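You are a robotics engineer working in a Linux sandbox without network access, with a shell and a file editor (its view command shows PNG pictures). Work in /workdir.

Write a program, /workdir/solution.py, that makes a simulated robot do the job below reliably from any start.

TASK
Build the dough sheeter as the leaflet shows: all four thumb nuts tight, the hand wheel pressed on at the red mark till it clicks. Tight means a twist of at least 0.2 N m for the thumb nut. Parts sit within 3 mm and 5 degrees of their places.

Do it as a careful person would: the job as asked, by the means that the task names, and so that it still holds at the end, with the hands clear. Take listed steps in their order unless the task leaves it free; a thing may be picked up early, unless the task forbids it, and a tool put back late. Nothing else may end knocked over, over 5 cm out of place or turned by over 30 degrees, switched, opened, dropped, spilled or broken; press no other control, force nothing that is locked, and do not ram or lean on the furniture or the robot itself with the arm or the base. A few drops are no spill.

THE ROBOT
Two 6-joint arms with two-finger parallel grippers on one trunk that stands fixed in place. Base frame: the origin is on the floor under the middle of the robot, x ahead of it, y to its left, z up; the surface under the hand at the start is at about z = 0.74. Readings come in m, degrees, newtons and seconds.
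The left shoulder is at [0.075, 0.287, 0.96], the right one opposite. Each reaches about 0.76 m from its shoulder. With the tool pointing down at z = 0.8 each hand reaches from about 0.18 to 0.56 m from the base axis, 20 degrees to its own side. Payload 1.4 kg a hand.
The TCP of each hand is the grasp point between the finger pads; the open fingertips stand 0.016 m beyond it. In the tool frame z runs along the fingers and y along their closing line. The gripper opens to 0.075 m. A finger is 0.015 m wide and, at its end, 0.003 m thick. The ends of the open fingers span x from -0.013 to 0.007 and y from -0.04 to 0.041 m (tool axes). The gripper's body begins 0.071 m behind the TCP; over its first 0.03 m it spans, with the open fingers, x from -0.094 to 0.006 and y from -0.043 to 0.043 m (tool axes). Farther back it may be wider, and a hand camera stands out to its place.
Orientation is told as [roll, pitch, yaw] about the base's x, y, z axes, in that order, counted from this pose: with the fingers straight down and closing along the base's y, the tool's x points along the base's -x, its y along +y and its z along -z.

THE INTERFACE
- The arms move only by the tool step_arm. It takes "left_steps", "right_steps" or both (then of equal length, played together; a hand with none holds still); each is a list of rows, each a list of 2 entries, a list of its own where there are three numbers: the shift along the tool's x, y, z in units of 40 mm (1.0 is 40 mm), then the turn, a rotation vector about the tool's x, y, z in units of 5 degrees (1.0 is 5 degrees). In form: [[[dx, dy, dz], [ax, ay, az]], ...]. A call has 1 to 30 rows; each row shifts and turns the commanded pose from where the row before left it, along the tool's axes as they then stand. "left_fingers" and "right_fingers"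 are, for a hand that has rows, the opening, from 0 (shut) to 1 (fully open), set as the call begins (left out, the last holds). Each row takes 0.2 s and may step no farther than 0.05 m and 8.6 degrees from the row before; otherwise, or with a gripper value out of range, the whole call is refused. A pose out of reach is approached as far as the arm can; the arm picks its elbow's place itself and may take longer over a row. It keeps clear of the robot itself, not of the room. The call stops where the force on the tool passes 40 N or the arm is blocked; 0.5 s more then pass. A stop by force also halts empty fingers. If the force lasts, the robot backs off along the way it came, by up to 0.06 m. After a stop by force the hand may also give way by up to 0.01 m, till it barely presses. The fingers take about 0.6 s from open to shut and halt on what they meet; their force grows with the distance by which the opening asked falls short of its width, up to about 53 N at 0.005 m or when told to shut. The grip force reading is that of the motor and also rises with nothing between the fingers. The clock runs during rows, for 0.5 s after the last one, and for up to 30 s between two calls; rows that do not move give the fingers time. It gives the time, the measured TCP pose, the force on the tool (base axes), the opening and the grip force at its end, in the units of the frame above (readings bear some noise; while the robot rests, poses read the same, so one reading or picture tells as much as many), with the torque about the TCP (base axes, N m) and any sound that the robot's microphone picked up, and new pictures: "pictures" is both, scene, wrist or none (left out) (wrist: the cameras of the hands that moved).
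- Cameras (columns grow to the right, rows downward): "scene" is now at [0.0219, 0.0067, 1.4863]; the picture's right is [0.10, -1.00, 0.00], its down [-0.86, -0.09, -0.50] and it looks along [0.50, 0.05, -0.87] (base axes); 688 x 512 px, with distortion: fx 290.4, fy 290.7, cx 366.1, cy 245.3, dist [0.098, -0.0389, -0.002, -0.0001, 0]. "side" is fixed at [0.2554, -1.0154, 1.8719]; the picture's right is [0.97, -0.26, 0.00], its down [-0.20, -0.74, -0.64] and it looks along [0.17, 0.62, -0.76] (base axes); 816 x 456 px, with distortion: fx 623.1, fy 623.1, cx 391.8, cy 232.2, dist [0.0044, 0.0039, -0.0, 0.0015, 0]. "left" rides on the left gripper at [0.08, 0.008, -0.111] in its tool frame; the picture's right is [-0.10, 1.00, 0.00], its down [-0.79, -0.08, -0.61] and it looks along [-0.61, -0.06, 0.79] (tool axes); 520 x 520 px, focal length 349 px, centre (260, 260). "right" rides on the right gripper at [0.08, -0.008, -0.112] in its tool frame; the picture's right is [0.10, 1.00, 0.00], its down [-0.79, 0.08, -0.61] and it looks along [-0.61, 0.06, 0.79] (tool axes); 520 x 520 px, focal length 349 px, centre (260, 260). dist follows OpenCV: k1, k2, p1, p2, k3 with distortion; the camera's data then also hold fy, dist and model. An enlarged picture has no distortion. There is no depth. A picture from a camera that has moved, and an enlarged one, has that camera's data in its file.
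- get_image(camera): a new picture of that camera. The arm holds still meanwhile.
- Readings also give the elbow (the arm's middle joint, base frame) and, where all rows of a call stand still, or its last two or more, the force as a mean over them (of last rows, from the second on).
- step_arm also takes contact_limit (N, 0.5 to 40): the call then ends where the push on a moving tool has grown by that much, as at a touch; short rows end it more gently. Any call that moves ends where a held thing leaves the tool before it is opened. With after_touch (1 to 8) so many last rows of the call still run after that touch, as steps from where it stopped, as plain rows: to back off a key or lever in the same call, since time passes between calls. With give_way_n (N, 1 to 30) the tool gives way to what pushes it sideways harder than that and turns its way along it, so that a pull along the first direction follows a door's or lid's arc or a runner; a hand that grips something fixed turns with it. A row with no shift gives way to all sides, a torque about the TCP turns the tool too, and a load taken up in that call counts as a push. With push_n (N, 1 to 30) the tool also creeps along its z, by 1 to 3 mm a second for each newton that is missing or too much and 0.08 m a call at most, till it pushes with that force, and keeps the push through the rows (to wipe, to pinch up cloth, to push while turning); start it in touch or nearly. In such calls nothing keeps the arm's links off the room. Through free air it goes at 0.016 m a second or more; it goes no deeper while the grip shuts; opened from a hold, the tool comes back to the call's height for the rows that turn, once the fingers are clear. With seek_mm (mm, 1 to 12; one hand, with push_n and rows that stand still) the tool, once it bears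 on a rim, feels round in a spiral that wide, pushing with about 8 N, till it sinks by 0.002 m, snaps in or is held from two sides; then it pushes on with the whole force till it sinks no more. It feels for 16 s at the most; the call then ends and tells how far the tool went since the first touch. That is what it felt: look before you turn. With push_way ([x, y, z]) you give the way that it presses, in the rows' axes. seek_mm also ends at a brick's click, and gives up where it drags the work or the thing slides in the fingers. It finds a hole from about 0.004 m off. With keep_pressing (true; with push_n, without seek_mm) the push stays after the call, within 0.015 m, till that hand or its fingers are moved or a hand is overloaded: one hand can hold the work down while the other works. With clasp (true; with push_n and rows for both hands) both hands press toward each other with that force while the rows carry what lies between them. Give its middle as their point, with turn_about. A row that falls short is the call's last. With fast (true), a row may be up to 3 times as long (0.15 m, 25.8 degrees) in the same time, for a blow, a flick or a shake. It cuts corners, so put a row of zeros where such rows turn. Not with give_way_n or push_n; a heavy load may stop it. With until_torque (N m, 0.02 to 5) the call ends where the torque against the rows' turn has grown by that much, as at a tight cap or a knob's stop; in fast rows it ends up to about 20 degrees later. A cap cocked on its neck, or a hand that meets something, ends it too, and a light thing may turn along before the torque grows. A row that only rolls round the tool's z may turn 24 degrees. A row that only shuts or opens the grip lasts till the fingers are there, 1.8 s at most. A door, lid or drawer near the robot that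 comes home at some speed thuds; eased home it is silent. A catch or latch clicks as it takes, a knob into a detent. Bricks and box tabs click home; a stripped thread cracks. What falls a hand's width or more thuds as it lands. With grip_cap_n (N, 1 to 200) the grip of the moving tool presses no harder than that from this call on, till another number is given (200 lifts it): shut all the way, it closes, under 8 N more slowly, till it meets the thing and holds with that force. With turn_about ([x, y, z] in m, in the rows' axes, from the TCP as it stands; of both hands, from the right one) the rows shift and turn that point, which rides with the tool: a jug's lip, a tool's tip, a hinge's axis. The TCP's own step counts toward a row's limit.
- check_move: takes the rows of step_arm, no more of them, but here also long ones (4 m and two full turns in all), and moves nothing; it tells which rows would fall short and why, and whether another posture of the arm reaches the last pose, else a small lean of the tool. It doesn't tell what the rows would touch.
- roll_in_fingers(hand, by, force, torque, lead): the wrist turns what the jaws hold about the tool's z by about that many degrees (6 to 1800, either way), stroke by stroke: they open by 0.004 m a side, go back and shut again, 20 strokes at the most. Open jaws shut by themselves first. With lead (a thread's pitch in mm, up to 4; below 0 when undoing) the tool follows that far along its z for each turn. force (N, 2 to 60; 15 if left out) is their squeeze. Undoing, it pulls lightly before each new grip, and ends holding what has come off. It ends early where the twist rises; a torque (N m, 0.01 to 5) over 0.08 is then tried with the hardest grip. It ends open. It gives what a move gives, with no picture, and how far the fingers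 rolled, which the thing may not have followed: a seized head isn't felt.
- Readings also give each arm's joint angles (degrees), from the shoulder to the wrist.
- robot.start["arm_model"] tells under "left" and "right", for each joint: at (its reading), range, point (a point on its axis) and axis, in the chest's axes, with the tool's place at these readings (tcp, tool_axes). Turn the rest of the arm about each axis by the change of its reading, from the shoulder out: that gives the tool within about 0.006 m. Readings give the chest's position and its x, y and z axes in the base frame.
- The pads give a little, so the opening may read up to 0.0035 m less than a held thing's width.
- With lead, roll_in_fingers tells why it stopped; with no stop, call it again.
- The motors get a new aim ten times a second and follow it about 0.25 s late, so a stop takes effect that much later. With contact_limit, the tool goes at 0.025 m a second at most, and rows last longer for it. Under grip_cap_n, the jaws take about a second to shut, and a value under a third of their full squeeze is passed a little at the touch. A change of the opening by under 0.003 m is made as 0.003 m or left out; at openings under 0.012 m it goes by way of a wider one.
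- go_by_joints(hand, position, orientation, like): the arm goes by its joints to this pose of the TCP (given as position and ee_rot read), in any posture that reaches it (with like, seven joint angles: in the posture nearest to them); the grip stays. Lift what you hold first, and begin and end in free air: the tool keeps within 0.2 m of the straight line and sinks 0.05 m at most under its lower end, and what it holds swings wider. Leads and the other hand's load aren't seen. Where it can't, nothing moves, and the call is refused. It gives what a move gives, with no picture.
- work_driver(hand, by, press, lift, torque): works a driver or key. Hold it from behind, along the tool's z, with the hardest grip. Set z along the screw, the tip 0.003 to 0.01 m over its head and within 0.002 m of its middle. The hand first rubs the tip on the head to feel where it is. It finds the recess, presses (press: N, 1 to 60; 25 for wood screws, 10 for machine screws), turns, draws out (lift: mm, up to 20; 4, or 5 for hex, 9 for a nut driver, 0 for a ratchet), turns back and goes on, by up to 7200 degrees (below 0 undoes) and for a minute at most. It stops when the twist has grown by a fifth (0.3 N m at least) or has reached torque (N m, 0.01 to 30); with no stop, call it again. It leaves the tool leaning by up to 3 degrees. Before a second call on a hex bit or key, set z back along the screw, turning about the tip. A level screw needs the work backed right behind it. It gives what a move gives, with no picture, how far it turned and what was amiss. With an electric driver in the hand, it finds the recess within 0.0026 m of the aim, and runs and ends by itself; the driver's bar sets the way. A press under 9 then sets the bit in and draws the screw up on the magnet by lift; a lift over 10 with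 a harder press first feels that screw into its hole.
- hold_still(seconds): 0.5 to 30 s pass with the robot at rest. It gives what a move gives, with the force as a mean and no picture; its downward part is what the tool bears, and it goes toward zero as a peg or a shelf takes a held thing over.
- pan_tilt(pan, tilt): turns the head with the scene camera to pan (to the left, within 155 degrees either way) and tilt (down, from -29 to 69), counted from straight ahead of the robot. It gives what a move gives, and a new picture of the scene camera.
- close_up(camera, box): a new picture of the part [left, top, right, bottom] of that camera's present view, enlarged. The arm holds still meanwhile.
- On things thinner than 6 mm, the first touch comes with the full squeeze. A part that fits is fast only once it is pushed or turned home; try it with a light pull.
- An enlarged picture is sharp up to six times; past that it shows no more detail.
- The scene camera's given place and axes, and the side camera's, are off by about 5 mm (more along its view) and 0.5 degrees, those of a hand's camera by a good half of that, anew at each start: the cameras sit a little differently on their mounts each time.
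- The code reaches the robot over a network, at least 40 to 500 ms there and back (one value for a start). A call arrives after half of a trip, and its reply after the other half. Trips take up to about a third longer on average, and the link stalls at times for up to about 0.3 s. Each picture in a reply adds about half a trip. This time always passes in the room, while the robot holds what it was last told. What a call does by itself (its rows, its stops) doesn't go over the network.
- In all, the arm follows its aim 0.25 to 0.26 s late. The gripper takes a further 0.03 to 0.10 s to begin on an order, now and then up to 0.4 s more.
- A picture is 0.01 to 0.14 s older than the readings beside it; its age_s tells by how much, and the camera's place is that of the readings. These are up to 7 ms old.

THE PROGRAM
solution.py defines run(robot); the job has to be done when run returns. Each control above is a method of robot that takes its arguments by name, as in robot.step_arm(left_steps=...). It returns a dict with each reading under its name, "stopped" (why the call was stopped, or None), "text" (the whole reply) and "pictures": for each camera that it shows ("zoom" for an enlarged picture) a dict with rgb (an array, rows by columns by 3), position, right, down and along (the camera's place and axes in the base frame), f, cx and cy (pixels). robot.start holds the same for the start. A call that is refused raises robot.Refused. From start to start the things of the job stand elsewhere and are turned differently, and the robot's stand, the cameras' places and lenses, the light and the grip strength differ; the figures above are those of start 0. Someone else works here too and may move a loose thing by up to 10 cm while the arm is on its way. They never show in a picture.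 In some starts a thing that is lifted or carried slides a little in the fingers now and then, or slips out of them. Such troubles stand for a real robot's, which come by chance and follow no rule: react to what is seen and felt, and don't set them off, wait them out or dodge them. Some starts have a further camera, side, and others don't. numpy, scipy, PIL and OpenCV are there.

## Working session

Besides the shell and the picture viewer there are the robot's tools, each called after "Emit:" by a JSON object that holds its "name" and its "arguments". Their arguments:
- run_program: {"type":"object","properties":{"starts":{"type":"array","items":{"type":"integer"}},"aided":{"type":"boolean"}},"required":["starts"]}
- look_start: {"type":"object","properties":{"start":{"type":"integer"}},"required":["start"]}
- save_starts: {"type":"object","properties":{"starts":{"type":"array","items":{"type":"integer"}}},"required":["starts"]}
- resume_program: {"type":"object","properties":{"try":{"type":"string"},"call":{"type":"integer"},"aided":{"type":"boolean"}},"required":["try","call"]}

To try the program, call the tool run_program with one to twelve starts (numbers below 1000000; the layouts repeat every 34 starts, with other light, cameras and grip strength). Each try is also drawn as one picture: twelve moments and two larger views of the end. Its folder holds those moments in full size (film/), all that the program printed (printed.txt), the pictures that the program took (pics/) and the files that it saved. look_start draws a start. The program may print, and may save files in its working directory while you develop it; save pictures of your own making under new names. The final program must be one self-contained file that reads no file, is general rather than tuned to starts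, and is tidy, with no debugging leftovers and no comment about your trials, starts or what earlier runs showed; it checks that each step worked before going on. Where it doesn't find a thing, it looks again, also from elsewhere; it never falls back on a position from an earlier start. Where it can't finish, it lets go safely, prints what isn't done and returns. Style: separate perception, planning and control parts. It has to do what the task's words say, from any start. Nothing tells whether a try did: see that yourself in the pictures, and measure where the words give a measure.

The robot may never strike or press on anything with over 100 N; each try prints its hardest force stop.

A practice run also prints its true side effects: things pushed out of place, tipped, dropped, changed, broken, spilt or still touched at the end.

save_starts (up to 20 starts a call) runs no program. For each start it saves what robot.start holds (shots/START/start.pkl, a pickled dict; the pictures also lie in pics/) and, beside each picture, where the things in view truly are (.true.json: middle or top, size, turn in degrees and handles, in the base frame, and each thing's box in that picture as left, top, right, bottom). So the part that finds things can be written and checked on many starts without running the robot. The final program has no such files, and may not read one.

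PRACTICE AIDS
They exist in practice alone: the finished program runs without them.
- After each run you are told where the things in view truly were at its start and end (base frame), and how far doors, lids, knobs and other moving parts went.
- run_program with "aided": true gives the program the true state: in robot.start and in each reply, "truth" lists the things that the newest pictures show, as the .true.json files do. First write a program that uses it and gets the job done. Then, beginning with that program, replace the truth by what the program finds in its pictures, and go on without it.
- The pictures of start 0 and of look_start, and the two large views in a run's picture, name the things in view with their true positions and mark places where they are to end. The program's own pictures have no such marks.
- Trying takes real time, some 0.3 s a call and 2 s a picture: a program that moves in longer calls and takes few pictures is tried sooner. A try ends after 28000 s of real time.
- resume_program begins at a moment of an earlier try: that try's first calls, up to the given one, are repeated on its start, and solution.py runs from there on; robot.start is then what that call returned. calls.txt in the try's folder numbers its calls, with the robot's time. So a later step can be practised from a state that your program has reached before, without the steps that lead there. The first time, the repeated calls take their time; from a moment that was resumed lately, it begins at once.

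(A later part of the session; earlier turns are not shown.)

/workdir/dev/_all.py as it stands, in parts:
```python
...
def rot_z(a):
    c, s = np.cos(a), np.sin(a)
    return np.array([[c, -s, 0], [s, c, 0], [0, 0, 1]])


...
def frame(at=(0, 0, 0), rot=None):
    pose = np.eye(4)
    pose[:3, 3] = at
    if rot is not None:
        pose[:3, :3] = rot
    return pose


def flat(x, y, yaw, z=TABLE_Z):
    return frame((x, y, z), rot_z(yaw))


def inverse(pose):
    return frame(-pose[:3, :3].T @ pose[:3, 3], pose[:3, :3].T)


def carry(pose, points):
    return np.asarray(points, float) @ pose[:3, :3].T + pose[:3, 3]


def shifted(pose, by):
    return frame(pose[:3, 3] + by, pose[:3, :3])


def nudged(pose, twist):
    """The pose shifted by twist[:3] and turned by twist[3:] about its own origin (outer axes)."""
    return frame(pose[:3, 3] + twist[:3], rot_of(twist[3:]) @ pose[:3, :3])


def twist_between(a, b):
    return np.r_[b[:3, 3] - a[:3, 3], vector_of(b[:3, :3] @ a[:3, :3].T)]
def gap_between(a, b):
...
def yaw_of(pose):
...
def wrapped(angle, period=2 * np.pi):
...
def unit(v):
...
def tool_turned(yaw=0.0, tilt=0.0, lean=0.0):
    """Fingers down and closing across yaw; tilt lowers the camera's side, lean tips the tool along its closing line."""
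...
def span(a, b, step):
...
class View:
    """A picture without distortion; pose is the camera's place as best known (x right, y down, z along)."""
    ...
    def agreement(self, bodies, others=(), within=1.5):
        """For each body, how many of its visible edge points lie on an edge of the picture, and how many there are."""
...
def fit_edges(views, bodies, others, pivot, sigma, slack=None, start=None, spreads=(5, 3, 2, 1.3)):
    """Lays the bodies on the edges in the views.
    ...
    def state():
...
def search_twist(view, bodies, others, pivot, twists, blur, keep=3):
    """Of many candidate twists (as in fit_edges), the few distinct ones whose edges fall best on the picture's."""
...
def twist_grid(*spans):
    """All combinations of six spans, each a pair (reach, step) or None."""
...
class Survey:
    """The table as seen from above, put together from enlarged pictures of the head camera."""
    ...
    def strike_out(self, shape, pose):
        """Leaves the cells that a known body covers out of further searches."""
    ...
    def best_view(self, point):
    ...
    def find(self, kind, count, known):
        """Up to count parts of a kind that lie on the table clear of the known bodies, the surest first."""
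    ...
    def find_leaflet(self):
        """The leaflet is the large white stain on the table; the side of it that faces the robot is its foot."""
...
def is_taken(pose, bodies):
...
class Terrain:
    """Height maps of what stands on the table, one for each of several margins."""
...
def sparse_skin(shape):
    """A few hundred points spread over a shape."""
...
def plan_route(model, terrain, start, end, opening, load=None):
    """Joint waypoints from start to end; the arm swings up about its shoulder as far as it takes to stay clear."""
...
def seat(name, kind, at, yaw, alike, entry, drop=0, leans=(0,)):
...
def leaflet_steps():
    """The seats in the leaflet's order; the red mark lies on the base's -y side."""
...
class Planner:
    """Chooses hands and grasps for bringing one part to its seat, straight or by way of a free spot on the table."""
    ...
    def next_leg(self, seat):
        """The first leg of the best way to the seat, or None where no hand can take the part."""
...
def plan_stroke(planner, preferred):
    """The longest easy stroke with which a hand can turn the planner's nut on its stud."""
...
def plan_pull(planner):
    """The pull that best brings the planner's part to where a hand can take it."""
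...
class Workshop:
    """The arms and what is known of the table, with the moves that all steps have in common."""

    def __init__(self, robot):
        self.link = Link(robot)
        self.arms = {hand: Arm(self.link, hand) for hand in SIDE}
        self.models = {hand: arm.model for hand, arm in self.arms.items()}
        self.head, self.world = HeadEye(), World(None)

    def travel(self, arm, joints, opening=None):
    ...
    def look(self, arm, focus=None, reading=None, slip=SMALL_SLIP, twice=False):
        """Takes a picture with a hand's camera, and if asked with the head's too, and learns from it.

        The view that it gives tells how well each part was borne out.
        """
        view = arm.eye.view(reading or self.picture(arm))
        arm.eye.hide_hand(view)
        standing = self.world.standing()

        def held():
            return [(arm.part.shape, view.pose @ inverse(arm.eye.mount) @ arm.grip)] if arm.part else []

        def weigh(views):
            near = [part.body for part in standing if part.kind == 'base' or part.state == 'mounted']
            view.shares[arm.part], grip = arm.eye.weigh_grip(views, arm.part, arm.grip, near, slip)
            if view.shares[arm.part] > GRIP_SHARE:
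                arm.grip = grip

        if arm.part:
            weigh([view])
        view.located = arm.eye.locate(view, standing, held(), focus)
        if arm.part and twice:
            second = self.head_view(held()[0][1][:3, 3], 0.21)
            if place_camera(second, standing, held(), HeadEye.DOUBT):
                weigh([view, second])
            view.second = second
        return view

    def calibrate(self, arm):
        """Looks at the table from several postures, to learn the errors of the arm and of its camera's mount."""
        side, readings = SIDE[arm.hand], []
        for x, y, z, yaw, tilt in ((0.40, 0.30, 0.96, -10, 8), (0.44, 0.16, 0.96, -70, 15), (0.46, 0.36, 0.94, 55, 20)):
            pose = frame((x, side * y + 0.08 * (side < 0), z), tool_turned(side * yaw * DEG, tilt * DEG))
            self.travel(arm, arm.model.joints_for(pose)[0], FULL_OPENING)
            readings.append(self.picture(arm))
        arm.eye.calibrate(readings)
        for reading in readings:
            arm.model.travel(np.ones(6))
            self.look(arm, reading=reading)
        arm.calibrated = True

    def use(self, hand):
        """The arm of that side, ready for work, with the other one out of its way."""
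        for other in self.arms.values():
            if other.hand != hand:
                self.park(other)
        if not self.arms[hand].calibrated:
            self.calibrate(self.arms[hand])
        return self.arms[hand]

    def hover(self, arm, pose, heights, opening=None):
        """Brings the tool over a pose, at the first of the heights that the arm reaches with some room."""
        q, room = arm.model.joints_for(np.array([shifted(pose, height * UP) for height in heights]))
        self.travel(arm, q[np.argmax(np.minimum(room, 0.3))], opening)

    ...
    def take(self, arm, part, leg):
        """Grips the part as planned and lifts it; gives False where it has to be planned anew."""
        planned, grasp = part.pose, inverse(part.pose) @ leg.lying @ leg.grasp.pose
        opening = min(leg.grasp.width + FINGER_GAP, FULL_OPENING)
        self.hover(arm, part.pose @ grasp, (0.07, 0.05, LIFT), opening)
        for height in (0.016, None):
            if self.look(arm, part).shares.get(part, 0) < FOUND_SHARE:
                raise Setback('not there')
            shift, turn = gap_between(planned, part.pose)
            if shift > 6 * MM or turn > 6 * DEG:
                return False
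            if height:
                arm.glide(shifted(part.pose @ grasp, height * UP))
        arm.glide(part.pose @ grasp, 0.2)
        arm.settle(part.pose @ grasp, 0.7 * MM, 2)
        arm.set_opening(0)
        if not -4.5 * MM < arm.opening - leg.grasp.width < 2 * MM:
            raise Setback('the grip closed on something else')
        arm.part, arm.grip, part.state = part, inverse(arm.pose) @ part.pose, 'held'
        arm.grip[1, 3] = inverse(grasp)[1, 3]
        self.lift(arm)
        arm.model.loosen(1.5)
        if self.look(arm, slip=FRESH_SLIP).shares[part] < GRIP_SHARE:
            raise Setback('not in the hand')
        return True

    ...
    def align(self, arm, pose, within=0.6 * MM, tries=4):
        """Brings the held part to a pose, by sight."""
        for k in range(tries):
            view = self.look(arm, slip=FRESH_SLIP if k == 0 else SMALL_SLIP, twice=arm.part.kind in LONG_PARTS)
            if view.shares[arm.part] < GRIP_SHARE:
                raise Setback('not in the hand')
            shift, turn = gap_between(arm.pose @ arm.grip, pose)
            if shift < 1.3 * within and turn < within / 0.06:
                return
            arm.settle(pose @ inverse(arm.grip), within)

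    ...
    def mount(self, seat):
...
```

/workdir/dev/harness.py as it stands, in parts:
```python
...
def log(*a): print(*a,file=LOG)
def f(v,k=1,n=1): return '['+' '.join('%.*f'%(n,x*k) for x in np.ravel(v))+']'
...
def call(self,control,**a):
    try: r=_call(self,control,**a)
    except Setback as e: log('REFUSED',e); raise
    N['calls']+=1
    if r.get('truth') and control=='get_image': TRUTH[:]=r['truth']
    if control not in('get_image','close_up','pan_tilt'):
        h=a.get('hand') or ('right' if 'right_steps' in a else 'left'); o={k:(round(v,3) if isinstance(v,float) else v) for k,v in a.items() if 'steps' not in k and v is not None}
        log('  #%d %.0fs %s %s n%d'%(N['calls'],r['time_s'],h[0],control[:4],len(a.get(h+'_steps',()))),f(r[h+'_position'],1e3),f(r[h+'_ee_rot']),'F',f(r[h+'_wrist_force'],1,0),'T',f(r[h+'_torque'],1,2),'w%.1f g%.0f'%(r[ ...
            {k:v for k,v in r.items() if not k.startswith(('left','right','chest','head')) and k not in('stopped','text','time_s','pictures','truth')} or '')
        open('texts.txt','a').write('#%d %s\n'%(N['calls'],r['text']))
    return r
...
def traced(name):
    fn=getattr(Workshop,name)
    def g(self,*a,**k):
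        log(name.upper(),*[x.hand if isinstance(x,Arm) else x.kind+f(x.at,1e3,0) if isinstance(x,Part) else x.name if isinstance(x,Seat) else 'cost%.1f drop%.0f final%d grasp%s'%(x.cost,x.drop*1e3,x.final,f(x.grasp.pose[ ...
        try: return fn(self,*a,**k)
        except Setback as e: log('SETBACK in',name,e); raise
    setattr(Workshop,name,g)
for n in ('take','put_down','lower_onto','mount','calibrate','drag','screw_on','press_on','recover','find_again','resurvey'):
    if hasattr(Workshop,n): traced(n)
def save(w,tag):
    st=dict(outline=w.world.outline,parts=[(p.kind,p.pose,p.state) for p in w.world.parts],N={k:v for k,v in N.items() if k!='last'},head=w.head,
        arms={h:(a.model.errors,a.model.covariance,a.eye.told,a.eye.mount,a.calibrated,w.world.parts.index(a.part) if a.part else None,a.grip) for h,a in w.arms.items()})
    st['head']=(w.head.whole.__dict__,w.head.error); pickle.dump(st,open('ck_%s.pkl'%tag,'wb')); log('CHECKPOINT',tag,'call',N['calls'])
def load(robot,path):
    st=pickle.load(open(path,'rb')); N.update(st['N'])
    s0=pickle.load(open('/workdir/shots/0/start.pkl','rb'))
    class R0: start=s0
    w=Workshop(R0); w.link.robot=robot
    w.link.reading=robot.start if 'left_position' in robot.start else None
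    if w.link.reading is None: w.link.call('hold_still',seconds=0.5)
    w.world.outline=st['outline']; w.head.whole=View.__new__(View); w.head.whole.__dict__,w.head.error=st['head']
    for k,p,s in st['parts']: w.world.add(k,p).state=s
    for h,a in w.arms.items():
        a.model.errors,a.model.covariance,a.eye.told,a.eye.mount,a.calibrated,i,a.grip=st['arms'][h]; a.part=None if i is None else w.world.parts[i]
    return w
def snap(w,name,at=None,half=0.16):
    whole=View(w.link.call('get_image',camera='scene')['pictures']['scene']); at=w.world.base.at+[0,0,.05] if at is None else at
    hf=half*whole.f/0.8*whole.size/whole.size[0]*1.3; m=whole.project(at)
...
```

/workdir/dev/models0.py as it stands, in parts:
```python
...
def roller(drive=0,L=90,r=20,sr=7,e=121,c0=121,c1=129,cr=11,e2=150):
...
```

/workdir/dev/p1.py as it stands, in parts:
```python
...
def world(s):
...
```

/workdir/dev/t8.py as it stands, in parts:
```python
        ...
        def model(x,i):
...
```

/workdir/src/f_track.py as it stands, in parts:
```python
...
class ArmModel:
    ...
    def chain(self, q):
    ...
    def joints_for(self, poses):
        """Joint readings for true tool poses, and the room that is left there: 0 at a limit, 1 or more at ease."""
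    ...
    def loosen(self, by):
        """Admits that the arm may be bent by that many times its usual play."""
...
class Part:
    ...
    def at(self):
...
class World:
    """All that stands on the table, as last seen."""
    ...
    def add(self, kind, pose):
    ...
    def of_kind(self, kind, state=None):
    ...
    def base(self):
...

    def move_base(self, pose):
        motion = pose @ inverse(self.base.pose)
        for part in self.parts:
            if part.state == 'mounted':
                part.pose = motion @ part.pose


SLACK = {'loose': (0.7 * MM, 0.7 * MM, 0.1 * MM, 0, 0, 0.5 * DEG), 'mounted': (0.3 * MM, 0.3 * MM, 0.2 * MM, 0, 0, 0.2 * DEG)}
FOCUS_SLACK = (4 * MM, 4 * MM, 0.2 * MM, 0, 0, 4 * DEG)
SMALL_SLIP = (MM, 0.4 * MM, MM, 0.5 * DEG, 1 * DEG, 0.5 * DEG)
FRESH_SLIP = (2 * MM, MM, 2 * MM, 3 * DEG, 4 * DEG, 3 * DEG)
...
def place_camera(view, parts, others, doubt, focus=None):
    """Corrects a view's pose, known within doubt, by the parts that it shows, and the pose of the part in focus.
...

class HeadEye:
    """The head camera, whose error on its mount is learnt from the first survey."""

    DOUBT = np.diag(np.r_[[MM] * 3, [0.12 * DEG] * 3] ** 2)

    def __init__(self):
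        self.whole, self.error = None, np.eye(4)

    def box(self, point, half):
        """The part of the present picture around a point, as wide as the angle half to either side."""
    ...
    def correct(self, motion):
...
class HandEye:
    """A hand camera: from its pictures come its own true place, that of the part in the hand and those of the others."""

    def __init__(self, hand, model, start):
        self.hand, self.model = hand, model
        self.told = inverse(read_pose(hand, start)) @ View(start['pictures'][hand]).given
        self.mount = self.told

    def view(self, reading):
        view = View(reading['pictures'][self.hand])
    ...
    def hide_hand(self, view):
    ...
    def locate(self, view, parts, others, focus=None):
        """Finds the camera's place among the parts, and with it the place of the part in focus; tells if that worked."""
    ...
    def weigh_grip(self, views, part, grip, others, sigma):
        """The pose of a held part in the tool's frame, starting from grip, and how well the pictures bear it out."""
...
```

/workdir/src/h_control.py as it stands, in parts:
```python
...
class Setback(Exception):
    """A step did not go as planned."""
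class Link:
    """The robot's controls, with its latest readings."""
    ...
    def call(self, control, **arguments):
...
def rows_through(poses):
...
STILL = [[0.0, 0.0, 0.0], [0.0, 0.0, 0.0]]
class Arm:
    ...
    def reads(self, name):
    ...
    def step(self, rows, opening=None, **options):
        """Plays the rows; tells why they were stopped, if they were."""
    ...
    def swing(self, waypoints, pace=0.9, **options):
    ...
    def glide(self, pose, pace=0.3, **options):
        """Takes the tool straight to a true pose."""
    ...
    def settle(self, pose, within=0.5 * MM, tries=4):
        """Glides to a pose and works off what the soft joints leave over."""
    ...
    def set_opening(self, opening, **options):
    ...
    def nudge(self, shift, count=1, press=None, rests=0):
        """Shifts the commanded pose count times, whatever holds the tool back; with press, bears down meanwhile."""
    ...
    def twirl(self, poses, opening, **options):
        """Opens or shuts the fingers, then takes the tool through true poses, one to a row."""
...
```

```bash
cd /workdir; tail -17 runs/018*/log.txt | cut -c1-200; grep -A12 "^#492" runs/018*/texts.txt | cut -c1-400 | head -20; head -5 runs/019*/log.txt | cut -c1-200; grep -B2 -A6 "held thing" runs/007_start12/log.txt runs/008_start12/log.txt | cut -c1-330 | head -30
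```

```text
CHECKPOINT t call 493
  #494 871s l step n3 [373.8 274.5 869.2] [0.7 -0.2 1.4] F [1 1 1] T [-0.13 0.07 0.25] w25.6 g55   
NUT [([0.378, 0.276, 0.859], 52.0, 0)]
  #496 873s l step n3 [373.7 274.4 869.1] [0.8 0.0 -1.3] F [-2 2 -0] T [-0.25 0.03 0.35] w25.6 g55   
  #497 874s l step n3 [373.6 274.5 869.0] [0.9 -0.2 -3.8] F [0 2 0] T [-0.33 0.06 0.35] w25.6 g55   
  #498 876s l step n3 [373.8 274.7 869.0] [1.0 0.0 -6.4] F [-2 2 -0] T [-0.25 0.02 0.44] w25.6 g55   
NUT [([0.378, 0.276, 0.859], 44.0, 0)]
  #500 877s l step n3 [373.8 274.9 869.1] [1.0 0.1 -8.8] F [0 1 1] T [0.08 -0.03 0.43] w25.6 g55   
  #501 879s l step n3 [373.9 274.7 869.0] [1.2 0.2 -11.9] F [-1 4 0] T [-0.28 0.05 0.55] w25.6 g55   
  #502 880s l step n3 [373.8 275.0 869.0] [1.2 0.2 -14.3] F [1 0 -1] T [0.08 -0.10 0.60] w25.6 g55   
NUT [([0.378, 0.276, 0.859], 37.0, 0)]
  #504 882s l step n3 [373.7 274.9 869.1] [1.4 0.1 -17.2] F [3 3 1] T [-0.30 0.02 0.62] w25.7 g55   
  #505 883s l step n3 [374.2 275.0 869.1] [1.5 0.0 -21.2] F [-0 1 0] T [-0.16 -0.04 0.48] w25.7 g56   
  #506 884s l step n3 [374.9 275.0 869.1] [1.5 0.1 -24.5] F [-1 2 0] T [0.05 -0.17 0.40] w25.7 g55   
NUT [([0.378, 0.276, 0.859], 35.0, 0)]
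  #508 886s l step n1 [375.3 275.0 869.1] [1.3 0.1 -26.5] F [0 1 0] T [0.01 0.00 -0.01] w33.8 g0 {'left_fingers': 0.453}  
NUT [([0.378, 0.276, 0.859], 35.0, 0)]
#492 time_s: 869.5
left_position: [0.3736, 0.2752, 0.8688]
left_ee_rot: [0.7, -0.2, 2.0]
left_wrist_force: [0.3, 0.7, -0.1]
left_torque: [-0.27, 0.07, -0.06]
left_gripper_width: 0.0256
left_grasp_force: 55.0
left_joint angles: [4.1, 23.1, 0.0, 102.4, 54.4, 90.7, 6.1]
left_elbow: [0.1831, 0.2908, 1.2029]
right_position: [0.0688, -0.4986, 1.0035]
right_ee_rot: [-0.2, -1.2, -87.3]
right_wrist_force: [0.2, -0.5, 0.4]
right_torque: [0.03, -0.01, 0.0]
  #494 871s l step n1 [374.7 275.2 869.2] [0.7 -0.3 2.0] F [-0 0 -1] T [0.00 0.02 -0.03] w34.6 g0 {'left_fingers': 0.455}  
  #495 873s l step n7 [374.6 274.5 918.3] [0.7 -0.1 2.4] F [-0 -0 -0] T [0.03 -0.02 0.04] w34.6 g0   
     glide [0.0 0.0 50.0][0.0 0.0 0.0] left [0.3 0.8 0.9][0.0 -0.2 -0.4]
  look145 l ok1 tool[0.6 0.7 0.2][0.1 -0.2 0.1] low: 
  #497 878s l step n16 [69.6 498.3 1001.9] [-0.2 -0.9 87.4] F [-0 0 1] T [-0.01 0.01 -0.01] w34.6 g0   
runs/008_start12/log.txt-  look6 l ok1 tool[-0.6 0.2 -0.1][0.2 0.0 0.0] grip0.85[0.5 -0.7 0.3][-0.0 -0.1 -0.8] low: 
runs/008_start12/log.txt-LOWER_ONTO left lower bearing block away from the red mark cost1.6 drop23 final1 grasp[-14 -0 38][-0.31 0.00 -0.95]
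runs/008_start12/log.txt:  #26 61s l step n29 [396.5 34.5 906.4] [-0.6 -18.8 -48.1] F [-0 1 -1] T [0.01 0.01 -0.02] w0.0 g45  stopped in row 14 (left hand): the held thing left the tool; the commanded pose is now the measured one {'heard': 'thud', 'stopped in row 14 (left hand)': 'the held thing left the tool; the commanded pose
runs/008_start12/log.txt:SETBACK in lower_onto stopped in row 14 (left hand): the held thing left the tool; the commanded pose is now the measured one
runs/008_start12/log.txt:SETBACK in mount stopped in row 14 (left hand): the held thing left the tool; the commanded pose is now the measured onegrep: runs/007_start12/log.txt: No such file or directory
```

```bash
cd /workdir; python - <<'E'
p='src/f_track.py'; s=open(p).read()
s=s.replace('''class HeadEye:''','''def look_around(view, part, others):
    """Searches the surroundings of a loose part's expected place for a pose that the view bears out better."""
    size, pivot = np.linalg.norm(part.shape.high[:2]), frame(part.at)
    twists = twist_grid(*[(42 * MM, 3 * MM)] * 2, None, None, None, (55 * DEG, 3 * MM / size))
    for start in search_twist(view, [part.body], others, pivot, twists, 4):
        pose = fit_edges([view], [part.body], others, pivot, (0.03, 0.03, 0, 0, 0, 0.6), start=start).motion @ frame() @ part.pose
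        hits, counts = view.agreement([(part.shape, pose)], others)
        if hits[0] / (counts[0] + 15) > max(view.shares.get(part, 0) + 0.05, FOUND_SHARE):
            view.shares[part], view.better = hits[0] / (counts[0] + 2), pose
    part.pose = view.__dict__.pop('better', part.pose)


class HeadEye:''')
s=s.replace('''    size, pivot = np.linalg.norm(part.shape.high[:2]), frame(part.at)
    twists = twist_grid(*[(42 * MM, 3 * MM)] * 2, None, None, None, (55 * DEG, 3 * MM / size))
    for start in search_twist(view, [part.body], others, pivot, twists, 4):
        pose = fit_edges([view], [part.body], others, pivot, (0.03, 0.03, 0, 0, 0, 0.6), start=start).motion @ frame() @ part.pose
        hits, counts = view.agreement([(part.shape, pose)], others)
        if hits[0] / (counts[0] + 15) > max(view.shares.get(part, 0) + 0.05, FOUND_SHARE):
            view.shares[part], view.better = hits[0] / (counts[0] + 2), pose
    part.pose = view.__dict__.pop('better', part.pose)
''','''    expected, pivot = part.pose, frame(part.at)
    turns = None if part.kind == 'nut' else (55 * DEG, 3 * MM / np.linalg.norm(part.shape.high[:2]))
    twists = twist_grid(*[(42 * MM, 3 * MM)] * 2, None, None, None, turns)
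    for start in search_twist(view, [part.body], others, pivot, twists, 4):
        sizes = (0.03, 0.03, 0, 0, 0, 0.6 * bool(turns))
        pose = fit_edges([view], [(part.shape, expected)], others, pivot, sizes, start=start).motion @ expected
        share = view.share([(part.shape, pose)], others)
        if share > max(view.shares.get(part, 0) + 0.05, FOUND_SHARE + 0.1) and not is_taken(pose, others):
            view.shares[part], part.pose = share, pose
''')
open(p,'w').write(s)
E
cat > src/i_job.py <<'E'


# ======================================================================================
# Control: the moves that all steps have in common
# ======================================================================================

HEAD_VIEWS = ((8, 56), (-12, 50), (28, 60))
GRIP_SHARE = 0.4
LONG_PARTS = ('plain', 'drive', 'board', 'guard')
SURVEY_SPOTS = list(itertools.product((0.35, 0.62), (0.58, 0.28, -0.04, -0.36)))


def parking_joints(hand):
    return np.array([87 * SIDE[hand], -7, 106, 80, 0, 0]) * DEG


class Workshop:
    """The arms and what is known of the table, with the moves that all steps have in common."""

    def __init__(self, robot):
        self.link = Link(robot)
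        self.arms = {hand: Arm(self.link, hand) for hand in SIDE}
        self.models = {hand: arm.model for hand, arm in self.arms.items()}
        self.head, self.world = HeadEye(), World(None)

    def planner(self, part):
        return Planner(self.world, self.models, part)

    def travel(self, arm, joints, opening=None):
        load = carry(arm.grip, sparse_skin(arm.part.shape)) if arm.part else None
        widest = max(arm.opening, opening or 0)
        route = plan_route(arm.model, Terrain(self.world.standing()), arm.joints, joints, widest, load)
        stopped = arm.swing(route, 0.6 if arm.part else 0.9, opening=opening)
        if stopped:
            raise Setback(stopped)

    def park(self, arm):
        joints = parking_joints(arm.hand)
        if np.abs(arm.joints - joints).max() > 10 * DEG:
            self.travel(arm, joints)

    def clear_view(self):
        """Takes the arms from where they start to the sides, high over a table that has not been seen yet."""
        for arm in self.arms.values():
            raised = np.minimum(arm.joints + np.array([0, -12, 0, 12, 0, 0]) * DEG, JOINT_HIGH - 3 * DEG)
            arm.swing([arm.joints, raised, parking_joints(arm.hand)])

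    def head_view(self, point, half):
        picture = self.link.call('close_up', camera='scene', box=self.head.box(point, half))['pictures']['zoom']
        return self.head.view(picture, [(hand, arm.model.chain(arm.joints), arm.opening) for hand, arm in self.arms.items()])

    def survey(self, pan, tilt):
        """Looks over the whole table with the head and brings the world up to date."""
        for arm in self.arms.values():
            self.park(arm)
        self.head.whole = View(self.link.call('pan_tilt', pan=pan, tilt=tilt)['pictures']['scene'])
        views = [self.head_view((x, y, TABLE_Z), 0.3) for x, y in SURVEY_SPOTS]
        self.head.correct(take_stock(self.world, views))

    def picture(self, arm):
        reply = self.link.call('get_image', camera=arm.hand)
        return dict(self.link.reading, pictures=reply['pictures'])

    def look(self, arm, focus=None, reading=None, slip=SMALL_SLIP, twice=False):
        """Takes a picture with a hand's camera, and if asked with the head's too, and learns from it.

        The view that it gives tells how well each part was borne out.
        """
        view = arm.eye.view(reading or self.picture(arm))
        arm.eye.hide_hand(view)
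        standing = self.world.standing()

        def held():
            return [(arm.part.shape, view.pose @ inverse(arm.eye.mount) @ arm.grip)] if arm.part else []

        def weigh(views):
            near = [part.body for part in standing if part.state == 'mounted' or part.kind == 'base']
            view.shares[arm.part], grip = arm.eye.weigh_grip(views, arm.part, arm.grip, near, slip)
            if view.shares[arm.part] > GRIP_SHARE:
                arm.grip = grip

        if arm.part:
            weigh([view])
        view.located = arm.eye.locate(view, standing, held(), focus)
        if focus and view.shares.get(focus, 0) < 0.7:
            look_around(view, focus, [part.body for part in self.world.standing(but=focus) if part.kind != 'cradle'])
        if arm.part and twice:
            second = self.head_view(held()[0][1][:3, 3], 0.21)
            if place_camera(second, standing, held(), HeadEye.DOUBT):
                weigh([view, second])
            view.second = second
        return view

    def calibrate(self, arm):
        """Looks at the table from several postures, to learn the errors of the arm and of its camera's mount."""
        side, readings = SIDE[arm.hand], []
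        for x, y, z, yaw, tilt in ((0.40, 0.30, 0.96, -10, 8), (0.44, 0.16, 0.96, -70, 15), (0.46, 0.36, 0.94, 55, 20)):
            pose = frame((x, side * y + 0.08 * (side < 0), z), tool_turned(side * yaw * DEG, tilt * DEG))
            self.travel(arm, arm.model.joints_for(pose)[0], FULL_OPENING)
            readings.append(self.picture(arm))
        arm.eye.calibrate(readings)
        for reading in readings:
            arm.model.travel(np.ones(6))
            self.look(arm, reading=reading)
        arm.calibrated = True

    def use(self, hand):
        """The arm of that side, ready for work, with the other one out of its way."""
        for other in self.arms.values():
            if other.hand != hand:
                self.park(other)
        if not self.arms[hand].calibrated:
            self.calibrate(self.arms[hand])
        return self.arms[hand]

    def hover(self, arm, pose, heights, opening=None):
        """Brings the tool over a pose, at the first of the heights that the arm reaches with some room."""
        q, room = arm.model.joints_for(np.array([shifted(pose, height * UP) for height in heights]))
        self.travel(arm, q[np.argmax(np.minimum(room, 0.3))], opening)

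    def lift(self, arm, heights=(0.05, 0.035, 0.025, 0.015), pace=0.3):
        poses = np.array([shifted(arm.pose, height * UP) for height in heights])
        target = poses[np.argmax(np.minimum(arm.model.joints_for(poses)[1], 0.1))]
        for _ in range(4):
            stopped = arm.glide(target, pace)
            if stopped:
                raise Setback(stopped)
            if arm.pose[2, 3] > target[2, 3] - 8 * MM:
                return

    def come_upon(self, arm, part, place, opening):
        """Brings the tool down to a place in the part's frame, by sight; gives False where the part is not as planned."""
        planned = part.pose
        self.hover(arm, part.pose @ place, (0.07, 0.05, LIFT), opening)
        for height in (0.016, 0):
            if self.look(arm, part).shares.get(part, 0) < FOUND_SHARE:
                part.state = 'lost'
                raise Setback('the part is not where it was')
            shift, turn = gap_between(planned, part.pose)
            if shift > 6 * MM or turn > 6 * DEG:
                return False
            arm.glide(shifted(part.pose @ place, height * UP), 0.3 if height else 0.2)
        arm.settle(part.pose @ place, 0.7 * MM, 2)
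        return True

    def take(self, arm, part, leg):
        """Grips the part as planned and lifts it; gives False where it has to be planned anew."""
        grasp = inverse(part.pose) @ leg.lying @ leg.grasp.pose
        if not self.come_upon(arm, part, grasp, min(leg.grasp.width + FINGER_GAP, FULL_OPENING)):
            return False
        if gap_between(arm.pose, part.pose @ grasp)[0] > 4 * MM:
            raise Setback('the hand does not get to the part')
        arm.set_opening(0)
        if not -4.5 * MM < arm.opening - leg.grasp.width < 2 * MM:
            raise Setback('the grip closed on something else')
        lying = part.pose @ grasp @ inverse(leg.grasp.pose)
        arm.part, arm.leg, arm.grip, part.state = part, leg._replace(lying=lying), inverse(arm.pose) @ lying, 'held'
        arm.grip[1, 3] = inverse(leg.grasp.pose)[1, 3]
        self.lift(arm)
        arm.model.loosen(1.5)
        if self.look(arm, slip=FRESH_SLIP).shares[part] < GRIP_SHARE:
            raise Setback('the part does not sit right in the hand')
        return True

    def let_go(self, arm, pose, state, gap=RELEASE_GAP):
        part, arm.part = arm.part, None
        part.pose, part.state = pose, state
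        arm.set_opening(arm.opening + gap + 1.5 * MM)
        arm.model.loosen(1.5)

    def align(self, arm, pose, within=0.6 * MM, tries=4):
        """Brings the held part to a pose, by sight."""
        for k in range(tries):
            view = self.look(arm, slip=FRESH_SLIP if k == 0 else SMALL_SLIP, twice=arm.part.kind in LONG_PARTS)
            if view.shares[arm.part] < GRIP_SHARE:
                raise Setback('the part does not sit right in the hand')
            shift, turn = gap_between(arm.pose @ arm.grip, pose)
            if shift < 1.3 * within and turn < within / 0.06:
                return
            arm.settle(pose @ inverse(arm.grip), within)

    def put_down(self, arm, spot):
        self.hover(arm, spot @ inverse(arm.grip), (LIFT, 0.025))
        self.look(arm, slip=FRESH_SLIP)
        arm.glide(shifted(spot, 6 * MM * UP) @ inverse(arm.grip))
        self.look(arm)
        arm.glide(spot @ inverse(arm.grip), 0.1)
        miss = twist_between(spot, arm.pose @ arm.grip)
        self.let_go(arm, nudged(spot, miss * (1, 1, 0, 0, 0, 1)), 'loose', FINGER_GAP)
        self.lift(arm)

    def drag(self, part, pull):
        """Draws a part over the table with the shut fingers."""
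        arm, planned = self.use(pull.hand), part.pose
        if not self.come_upon(arm, part, inverse(part.pose) @ shifted(pull.start, 2 * MM * UP), 0):
            return
        count = int(round(np.linalg.norm(pull.way) / (4 * MM))) + 1
        arm.nudge(0 * UP, 8, pull.press)
        arm.nudge(4 * MM * unit(pull.way), count, pull.press)
        part.pose = part.pose @ inverse(planned) @ pull.goal
        self.lift(arm)
        arm.model.loosen(3)
        if self.look(arm, part).shares.get(part, 0) < FOUND_SHARE:
            part.state = 'lost'
            raise Setback('the part did not follow the fingers')
E
cat > src/j_steps.py <<'E'


# ======================================================================================
# The job
# ======================================================================================

TURNING_TORQUE, TIGHT_TORQUE = 0.3, 0.4
SHAFT_END = 19 * MM


class Job(Workshop):
    """The steps of the leaflet, and what is done when one of them goes wrong."""

    def lower_onto(self, arm, seat, leg):
        """Lowers the held part onto its studs or pins, or into its notches."""
        part, goal = arm.part, leg.goal
        meets = {'board': PIN_TOP - POST_TOP, 'plain': 28, 'drive': 28}.get(part.kind, STUD_TOP - seat.poses[0][2, 3] / MM) * MM
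        offset = np.zeros(3)

        def at_height(height):
            return shifted(goal, offset + height * UP)

        def height():
            return (arm.pose @ arm.grip)[2, 3] - goal[2, 3] - offset[2]

        self.travel(arm, arm.model.joints_for(shifted(goal, seat.entry) @ inverse(arm.grip))[0])
        if seat.entry[2] > meets + 0.02:
            self.look(arm)
            arm.glide(at_height(meets + 8 * MM) @ inverse(arm.grip))
        for k in range(5):
            self.align(arm, at_height(meets + 4 * MM))
            for stop in [h for h in (meets - 11 * MM, meets - 45 * MM) if h > leg.drop + 4 * MM] + [leg.drop]:
                stopped = arm.glide(at_height(stop) @ inverse(arm.grip), 0.15, contact_limit=15)
                view = self.look(arm)
                if stopped or height() > stop + 3 * MM:
                    break
            else:
                break
            ray = (arm.pose @ arm.grip)[:3, 3] - view.pose[:3, 3]
            offset += ray / ray[2] * (height() - meets + 0.5 * MM)
            print('stuck', seat.name, offset / MM)
            arm.glide(at_height(meets + 4 * MM) @ inverse(arm.grip))
        else:
            raise Setback('the part does not go in')
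        self.let_go(arm, min(self.world.base.pose @ seat.poses, key=lambda pose: gap_between(pose, goal)[1]), 'mounted')
        self.lift(arm)
        self.look(arm)

    def screw_down(self, nut, hand):
        """Turns a nut that sits on its stud, stroke by stroke, till it is tight."""
        stroke = plan_stroke(self.planner(nut), hand)
        if stroke is None:
            raise Setback('no hand can turn the nut')
        arm, top = self.use(stroke.hand), nut.at.copy()
        turned = 0.0

        def arc(first, last, step=8 * DEG):
            down = min(THREAD_PITCH * turned / (2 * np.pi), THREAD_LENGTH)
            return np.array([frame(top - down * UP, rot_z(-a)) @ stroke.start for a in span(first, last, step)])

        def tighten():
            torques = [0.0]
            for angle in np.arange(4, min(49, stroke.angle / DEG), 4) * DEG:
                arm.turn_about(top, -4 * DEG)
                torques.append(arm.reads('torque')[2])
                if np.mean(torques[-2:]) > TIGHT_TORQUE:
                    break
            return np.convolve(torques, (0.5, 0.5)).max() > TURNING_TORQUE

        for pose in arc(stroke.angle, 0, stroke.angle):
            self.hover(arm, pose, (0.025, 0.015), NUT_OPENING)
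            self.look(arm)
        arm.glide(arc(0, 0)[0], 0.2)
        self.look(arm)
        arm.settle(arc(0, 0)[0], 0.7 * MM, 2)
        while turned < 1.6 * 2 * np.pi * THREAD_LENGTH / THREAD_PITCH:
            before = arm.pose
            stopped = arm.twirl(arc(0, stroke.angle), 0, until_torque=TURNING_TORQUE)
            if abs(arm.opening - 26 * MM) > 4 * MM:
                raise Setback('the fingers miss the nut')
            angle = wrapped(yaw_of(before @ inverse(arm.pose)) - np.pi / 2) + np.pi / 2
            turned += angle
            nut.pose = frame(top - min(THREAD_PITCH * turned / (2 * np.pi), THREAD_LENGTH) * UP, nut.pose[:3, :3])
            arm.twirl(arc(angle, 0), NUT_OPENING)
            if stopped:
                arm.settle(arc(0, 0)[0], 0.7 * MM, 2)
                arm.set_opening(0)
                tight = tighten()
                arm.set_opening(NUT_OPENING)
                if tight:
                    nut.pose = frame(top - THREAD_LENGTH * UP, nut.pose[:3, :3])
                    self.lift(arm)
                    return self.look(arm)
        raise Setback('the nut does not get tight')

    def press_on(self, arm, seat, leg):
        """Slides the held wheel onto the shaft and presses till it clicks."""
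        way = -unit(self.world.base.pose[:3, :3] @ seat.entry)

        def short_by(distance):
            return shifted(leg.goal, -distance * way)

        self.travel(arm, arm.model.joints_for(short_by(np.linalg.norm(seat.entry)) @ inverse(arm.grip))[0])
        for _ in range(4):
            self.align(arm, short_by(SHAFT_END + 6 * MM))
            stopped = arm.glide(short_by(7 * MM) @ inverse(arm.grip), 0.15, contact_limit=12)
            self.look(arm)
            if not stopped and (leg.goal - arm.pose @ arm.grip)[:3, 3] @ way < 11 * MM:
                break
            arm.glide(short_by(SHAFT_END + 6 * MM) @ inverse(arm.grip))
        else:
            raise Setback('the wheel does not go onto the shaft')
        self.link.heard = ''
        for _ in range(3):
            arm.glide(leg.goal @ inverse(arm.grip), 0.1)
            pushes = 0
            while pushes < 20 and not self.link.heard:
                pushes += 1
                if arm.nudge(2 * MM * way, rests=1):
                    pushes = 0
                    break
            if pushes:
                arm.nudge(-2 * MM * way, pushes)
            if self.link.heard:
                break
        else:
            raise Setback('the wheel does not click')
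        self.look(arm)
        arm.settle(leg.goal @ inverse(arm.grip), 0.7 * MM, 2)
        self.let_go(arm, leg.goal, 'mounted', FINGER_GAP)
        arm.glide(shifted(arm.pose, -0.035 * way))
        self.look(arm)

    def advance(self, seat):
        """Brings a part one leg nearer to its seat; gives the part and the hand once it is in."""
        parts = self.world.of_kind(seat.kind, 'loose')
        if not parts:
            raise Setback('the part is not to be seen')
        legs = [(leg, part) for part in parts for leg in [self.planner(part).next_leg(seat)] if leg]
        if not legs:
            pulls = [(pull, part) for part in parts for pull in [plan_pull(self.planner(part))] if pull]
            if not pulls:
                raise Setback('no hand gets at the part')
            pull, part = min(pulls, key=lambda pair: pair[0].cost)
            return self.drag(part, pull)
        leg, part = min(legs, key=lambda pair: pair[0].cost)
        arm = self.use(leg.hand)
        try:
            if not self.take(arm, part, leg):
                return None
            if not leg.final:
                return self.put_down(arm, leg.goal)
            (self.press_on if seat.kind == 'wheel' else self.lower_onto)(arm, seat, arm.leg)
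        except Setback:
            if part.state != 'lost':
                part.failures.append(leg)
            raise
        return part, leg.hand

    def withdraw(self):
        """Puts back what a hand still holds and takes the hands clear."""
        for arm in self.arms.values():
            if np.abs(arm.joints - parking_joints(arm.hand)).max() < 10 * DEG:
                continue
            if arm.part:
                self.lift(arm)
                self.put_down(arm, arm.leg.lying)
            else:
                if arm.opening > 3 * MM and arm.reads('grasp_force') > 10:
                    arm.set_opening(arm.opening + FINGER_GAP)
                self.lift(arm)
            self.park(arm)

    def complete(self, seat):
        """Does one step of the leaflet, with fresh looks and new tries where it goes wrong."""
        done, setbacks = None, 0
        for _ in range(16):
            try:
                done = done or self.advance(seat)
                if done and seat.kind == 'nut':
                    self.screw_down(*done)
                if done:
                    return True
            except Setback as setback:
                print(f'{seat.name}: {setback}')
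                setbacks += 1
                if setbacks > 5:
                    break
                self.withdraw()
                self.survey(*HEAD_VIEWS[setbacks // 2 % len(HEAD_VIEWS)])
        return False

    def prepare(self):
        self.clear_view()
        for view in HEAD_VIEWS:
            self.survey(*view)
            if not self.world.missing():
                break
E
python - <<'E'
p='/workdir/src/h_control.py'; s=open(p).read()
s+='''
    def turn_about(self, point, angle):
        """Turns the commanded pose a little about the upright through a point, and waits for the readings to settle."""
        turn = frame(point, rot_z(angle)) @ frame(-point)
        return self.step(rows_through([self.pose, turn @ self.pose]) + [STILL] * 2)
'''
open(p,'w').write(s)
p='/workdir/src/f_track.py'; s=open(p).read()
a=s.index("    def move_base(self, pose):"); b=s.index("SLACK = {")
s=s[:a]+'''    def missing(self):
        """For each kind that is not all there, how many parts are wanting."""
        counts = {kind: count - sum(part.state != 'lost' for part in self.of_kind(kind)) for kind, count in KIT.items()}
        return {kind: count for kind, count in counts.items() if count > 0}


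def take_stock(world, views):
    """Checks the loose parts against views of the head camera and looks for the missing ones; gives the views' error."""
    survey = Survey(views)
    if world.outline is None:
        world.outline = survey.outline
    for part in world.standing():
        view = survey.best_view(part.at)
        hits, counts = view.agreement([part.body], [other.body for other in world.standing(but=part)], 3)
        if part.state == 'loose' and part.kind in KIT and part.kind != 'base' and hits[0] < 0.55 * (counts[0] - 10):
            part.state = 'lost'
        else:
            survey.strike_out(*part.body)
    known = world.standing()
    leaflet = None if world.of_kind('leaflet') else survey.find_leaflet()
    if leaflet is not None:
        world.add('leaflet', leaflet)
    for kind, count in world.missing().items():
        for pose in survey.find(kind, count, [part.body for part in world.standing() if part.kind != 'cradle']):
            part = min(world.of_kind(kind, 'lost'), key=lambda p: np.linalg.norm(p.at - pose[:3, 3]), default=None)
            part = part or world.add(kind, pose)
            part.pose, part.state = pose, 'loose'
    parts = world.standing()
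    if not parts:
        return np.eye(4)
    slack = [np.zeros(6) if part in known else (0.01, 0.01, 0.01, 0.03, 0.03, 0.03) if part.kind == 'leaflet'
             else (0.01, 0.01, 0, 0, 0, 0.05) for part in parts]
    fit = fit_edges(views, [part.body for part in parts], (), views[0].pose, [0.005] * 3 + [0.009] * 3, slack, spreads=(3, 2, 1.3))
    for part, pose in zip(parts, fit.poses):
        part.pose = pose
    rollers = world.of_kind('plain', 'loose') + world.of_kind('drive', 'loose')
    if len(rollers) == 2 and not world.of_kind('cradle'):
        world.add('cradle', flat(*np.mean([roller.at[:2] for roller in rollers], 0), yaw_of(rollers[1].pose)))
    return fit.motion


'''+s[b:]
open(p,'w').write(s)

p='/workdir/dev/harness.py'; s=open(p).read()
s=s.replace("""    fn=getattr(Workshop,name)
""","""    C=Workshop if hasattr(Workshop,name) else Job; fn=getattr(C,name)
""").replace("setattr(Workshop,name,g)","setattr(C,name,g)").replace("if hasattr(Workshop,n): traced(n)","if hasattr(Job,n): traced(n)")
s=s.replace("('take','put_down','lower_onto','mount','calibrate','drag','screw_on','press_on','recover','find_again','resurvey')","('take','put_down','lower_onto','complete','calibrate','drag','screw_down','press_on','withdraw','survey')")
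s=s.replace("if isinstance(x,Leg) else ''","if isinstance(x,Leg) else 'pull %s cost%.1f %dN way%s z%s'%(x.hand,x.cost,x.press,f(x.way,1e3,0),f(x.start[:3,2],1,2)) if isinstance(x,Pull) else ''")
s=s.replace("w=Workshop(R0)","w=Job(R0)")
s=s.replace("a.grip) for h,a in w.arms.items()})","a.grip) for h,a in w.arms.items()},legs={h:a.leg and (tuple(a.leg._replace(grasp=tuple(a.leg.grasp)))) for h,a in w.arms.items()})")
s=s.replace("a.part=None if i is None else w.world.parts[i]\n","""a.part=None if i is None else w.world.parts[i]
        l=st.get('legs',{}).get(h)
        if l: a.leg=Leg(*l); a.leg=a.leg._replace(grasp=Grasp(*a.leg.grasp))
""")
s=s.replace("""if not k.startswith(('left','right','chest','head')) and""","""if not k.startswith(('left_','right_','chest','head','stopped')) and""")
s+='''
_survey=Workshop.survey
def survey(self,*a):
    _survey(self,*a); log('WORLD missing',self.world.missing(),[(p.kind[:3],p.state[0],f(p.at,1e3,0)) for p in self.world.parts if p.state!='mounted'])
Workshop.survey=survey
def play(w,first=0,last=18):
    t0=time.time()
    for i,st in list(enumerate(leaflet_steps()))[first:last]:
        save(w,i)
        if not w.complete(st): print('FAILED',i,st.name); break
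    else: save(w,i+1); print('ALL DONE')
    try: w.withdraw()
    except Setback as e: print('withdraw',e)
    snap(w,'end'); print('calls',N['calls'],'real %.0f s'%(time.time()-t0))
'''
open(p,'w').write(s)
E
cat > dev/main_dev.py <<'E'
import sys
sys.path.insert(0,'/workdir/dev')
from harness import *
def run(robot):
    w=Job(robot); w.prepare()
    pickle.dump((w.world.outline,[(p.kind,p.pose) for p in w.world.parts]),open('world.pkl','wb'))
    play(w)
E
cat > dev/mk.sh <<'E'
#!/bin/bash
# mk.sh RUN CK END : resume script
R=$(ls -d /workdir/runs/$1* | tail -1)
cat > /workdir/solution.py <<F
import sys
sys.path.insert(0,'/workdir/dev')
from harness import *
def run(robot):
    play(load(robot,'$R/ck_$2.pkl'),$2,$3)
F
echo $(basename $R) $(grep "CHECKPOINT $2 " $R/log.txt | head -1)
E
dev/mk.sh 014 13 18; cd /tmp; python -c "
import sys; sys.path.insert(0,'/workdir/dev'); import harness"
```

```text
014_start11 CHECKPOINT 13 call 408
```

Emit:
{"name": "resume_program", "arguments": {"try": "014_start11", "call": 408, "aided": true}}

```text
start 11: the program ran to its end; ended at 1220 s after 247 calls; force stops 0; side effects: none; picture: runs/024_start11/film.png
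truly, at the start (base frame, m): sheeter base middle [0.398, 0.169, 0.804], turned -94.0 degrees; bearing block middle [0.357, -0.041, 0.758], turned -142.0 degrees; bearing block middle [0.273, -0.241, 0.758], turned -122.0 degrees; bearing block middle [0.333, -0.136, 0.758], turned -79.0 degrees; bearing block middle [0.275, -0.335, 0.758], turned 142.0 degrees; gap spacer middle [0.382, -0.228, 0.744], turned 96.0 degrees; clamp bar middle [0.528, -0.347, 0.748], turned 144.0 degrees; dough board middle [0.55, 0.235, 0.749], turned -90.0 degrees; gap spacer middle [0.434, -0.112, 0.744], turned -92.0 degrees; clamp bar middle [0.396, -0.338, 0.748], turned -21.0 degrees; dough board middle [0.55, 0.025, 0.749], turned -90.0 degrees; plain roller middle [0.383, 0.447, 0.766], turned -85.0 degrees; drive roller middle [0.404, 0.371, 0.766], turned -85.0 degrees; roller guard middle [0.451, 0.597, 0.754], turned -150.0 degrees; thumb nut middle [0.229, 0.336, 0.747], turned 165.0 degrees; thumb nut middle [0.265, 0.2, 0.747], turned -74.0 degrees
truly, at the end (base frame, m): sheeter base middle [0.398, 0.169, 0.804], turned -94.0 degrees; bearing block middle [0.405, 0.274, 0.77], turned -95.0 degrees; bearing block middle [0.406, 0.274, 0.814], turned -94.0 degrees; bearing block middle [0.39, 0.065, 0.77], turned -94.0 degrees; bearing block middle [0.39, 0.064, 0.814], turned 86.0 degrees; gap spacer middle [0.389, 0.064, 0.792], turned 85.0 degrees; clamp bar middle [0.39, 0.064, 0.84], turned 86.0 degrees; dough board middle [0.454, 0.164, 0.801], turned 86.0 degrees; gap spacer middle [0.406, 0.274, 0.792], turned -94.0 degrees; clamp bar middle [0.406, 0.274, 0.84], turned -94.0 degrees; dough board middle [0.342, 0.173, 0.801], turned -94.0 degrees; plain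 roller middle [0.398, 0.168, 0.78], turned 176.0 degrees; drive roller middle [0.396, 0.154, 0.824], turned 176.0 degrees; roller guard middle [0.398, 0.168, 0.862], turned 86.0 degrees; thumb nut middle [0.434, 0.272, 0.859], turned 151.0 degrees; thumb nut middle [0.362, 0.067, 0.859], turned -52.0 degrees
thumb nut 2: the fingers miss the nut
thumb nut 2: no hand can turn the nut
thumb nut 2: no hand can turn the nut
thumb nut 2: no hand can turn the nut
thumb nut 2: no hand can turn the nut
thumb nut 2: no hand can turn the nut
FAILED 14 thumb nut 2
calls 655 real 1100 s
```

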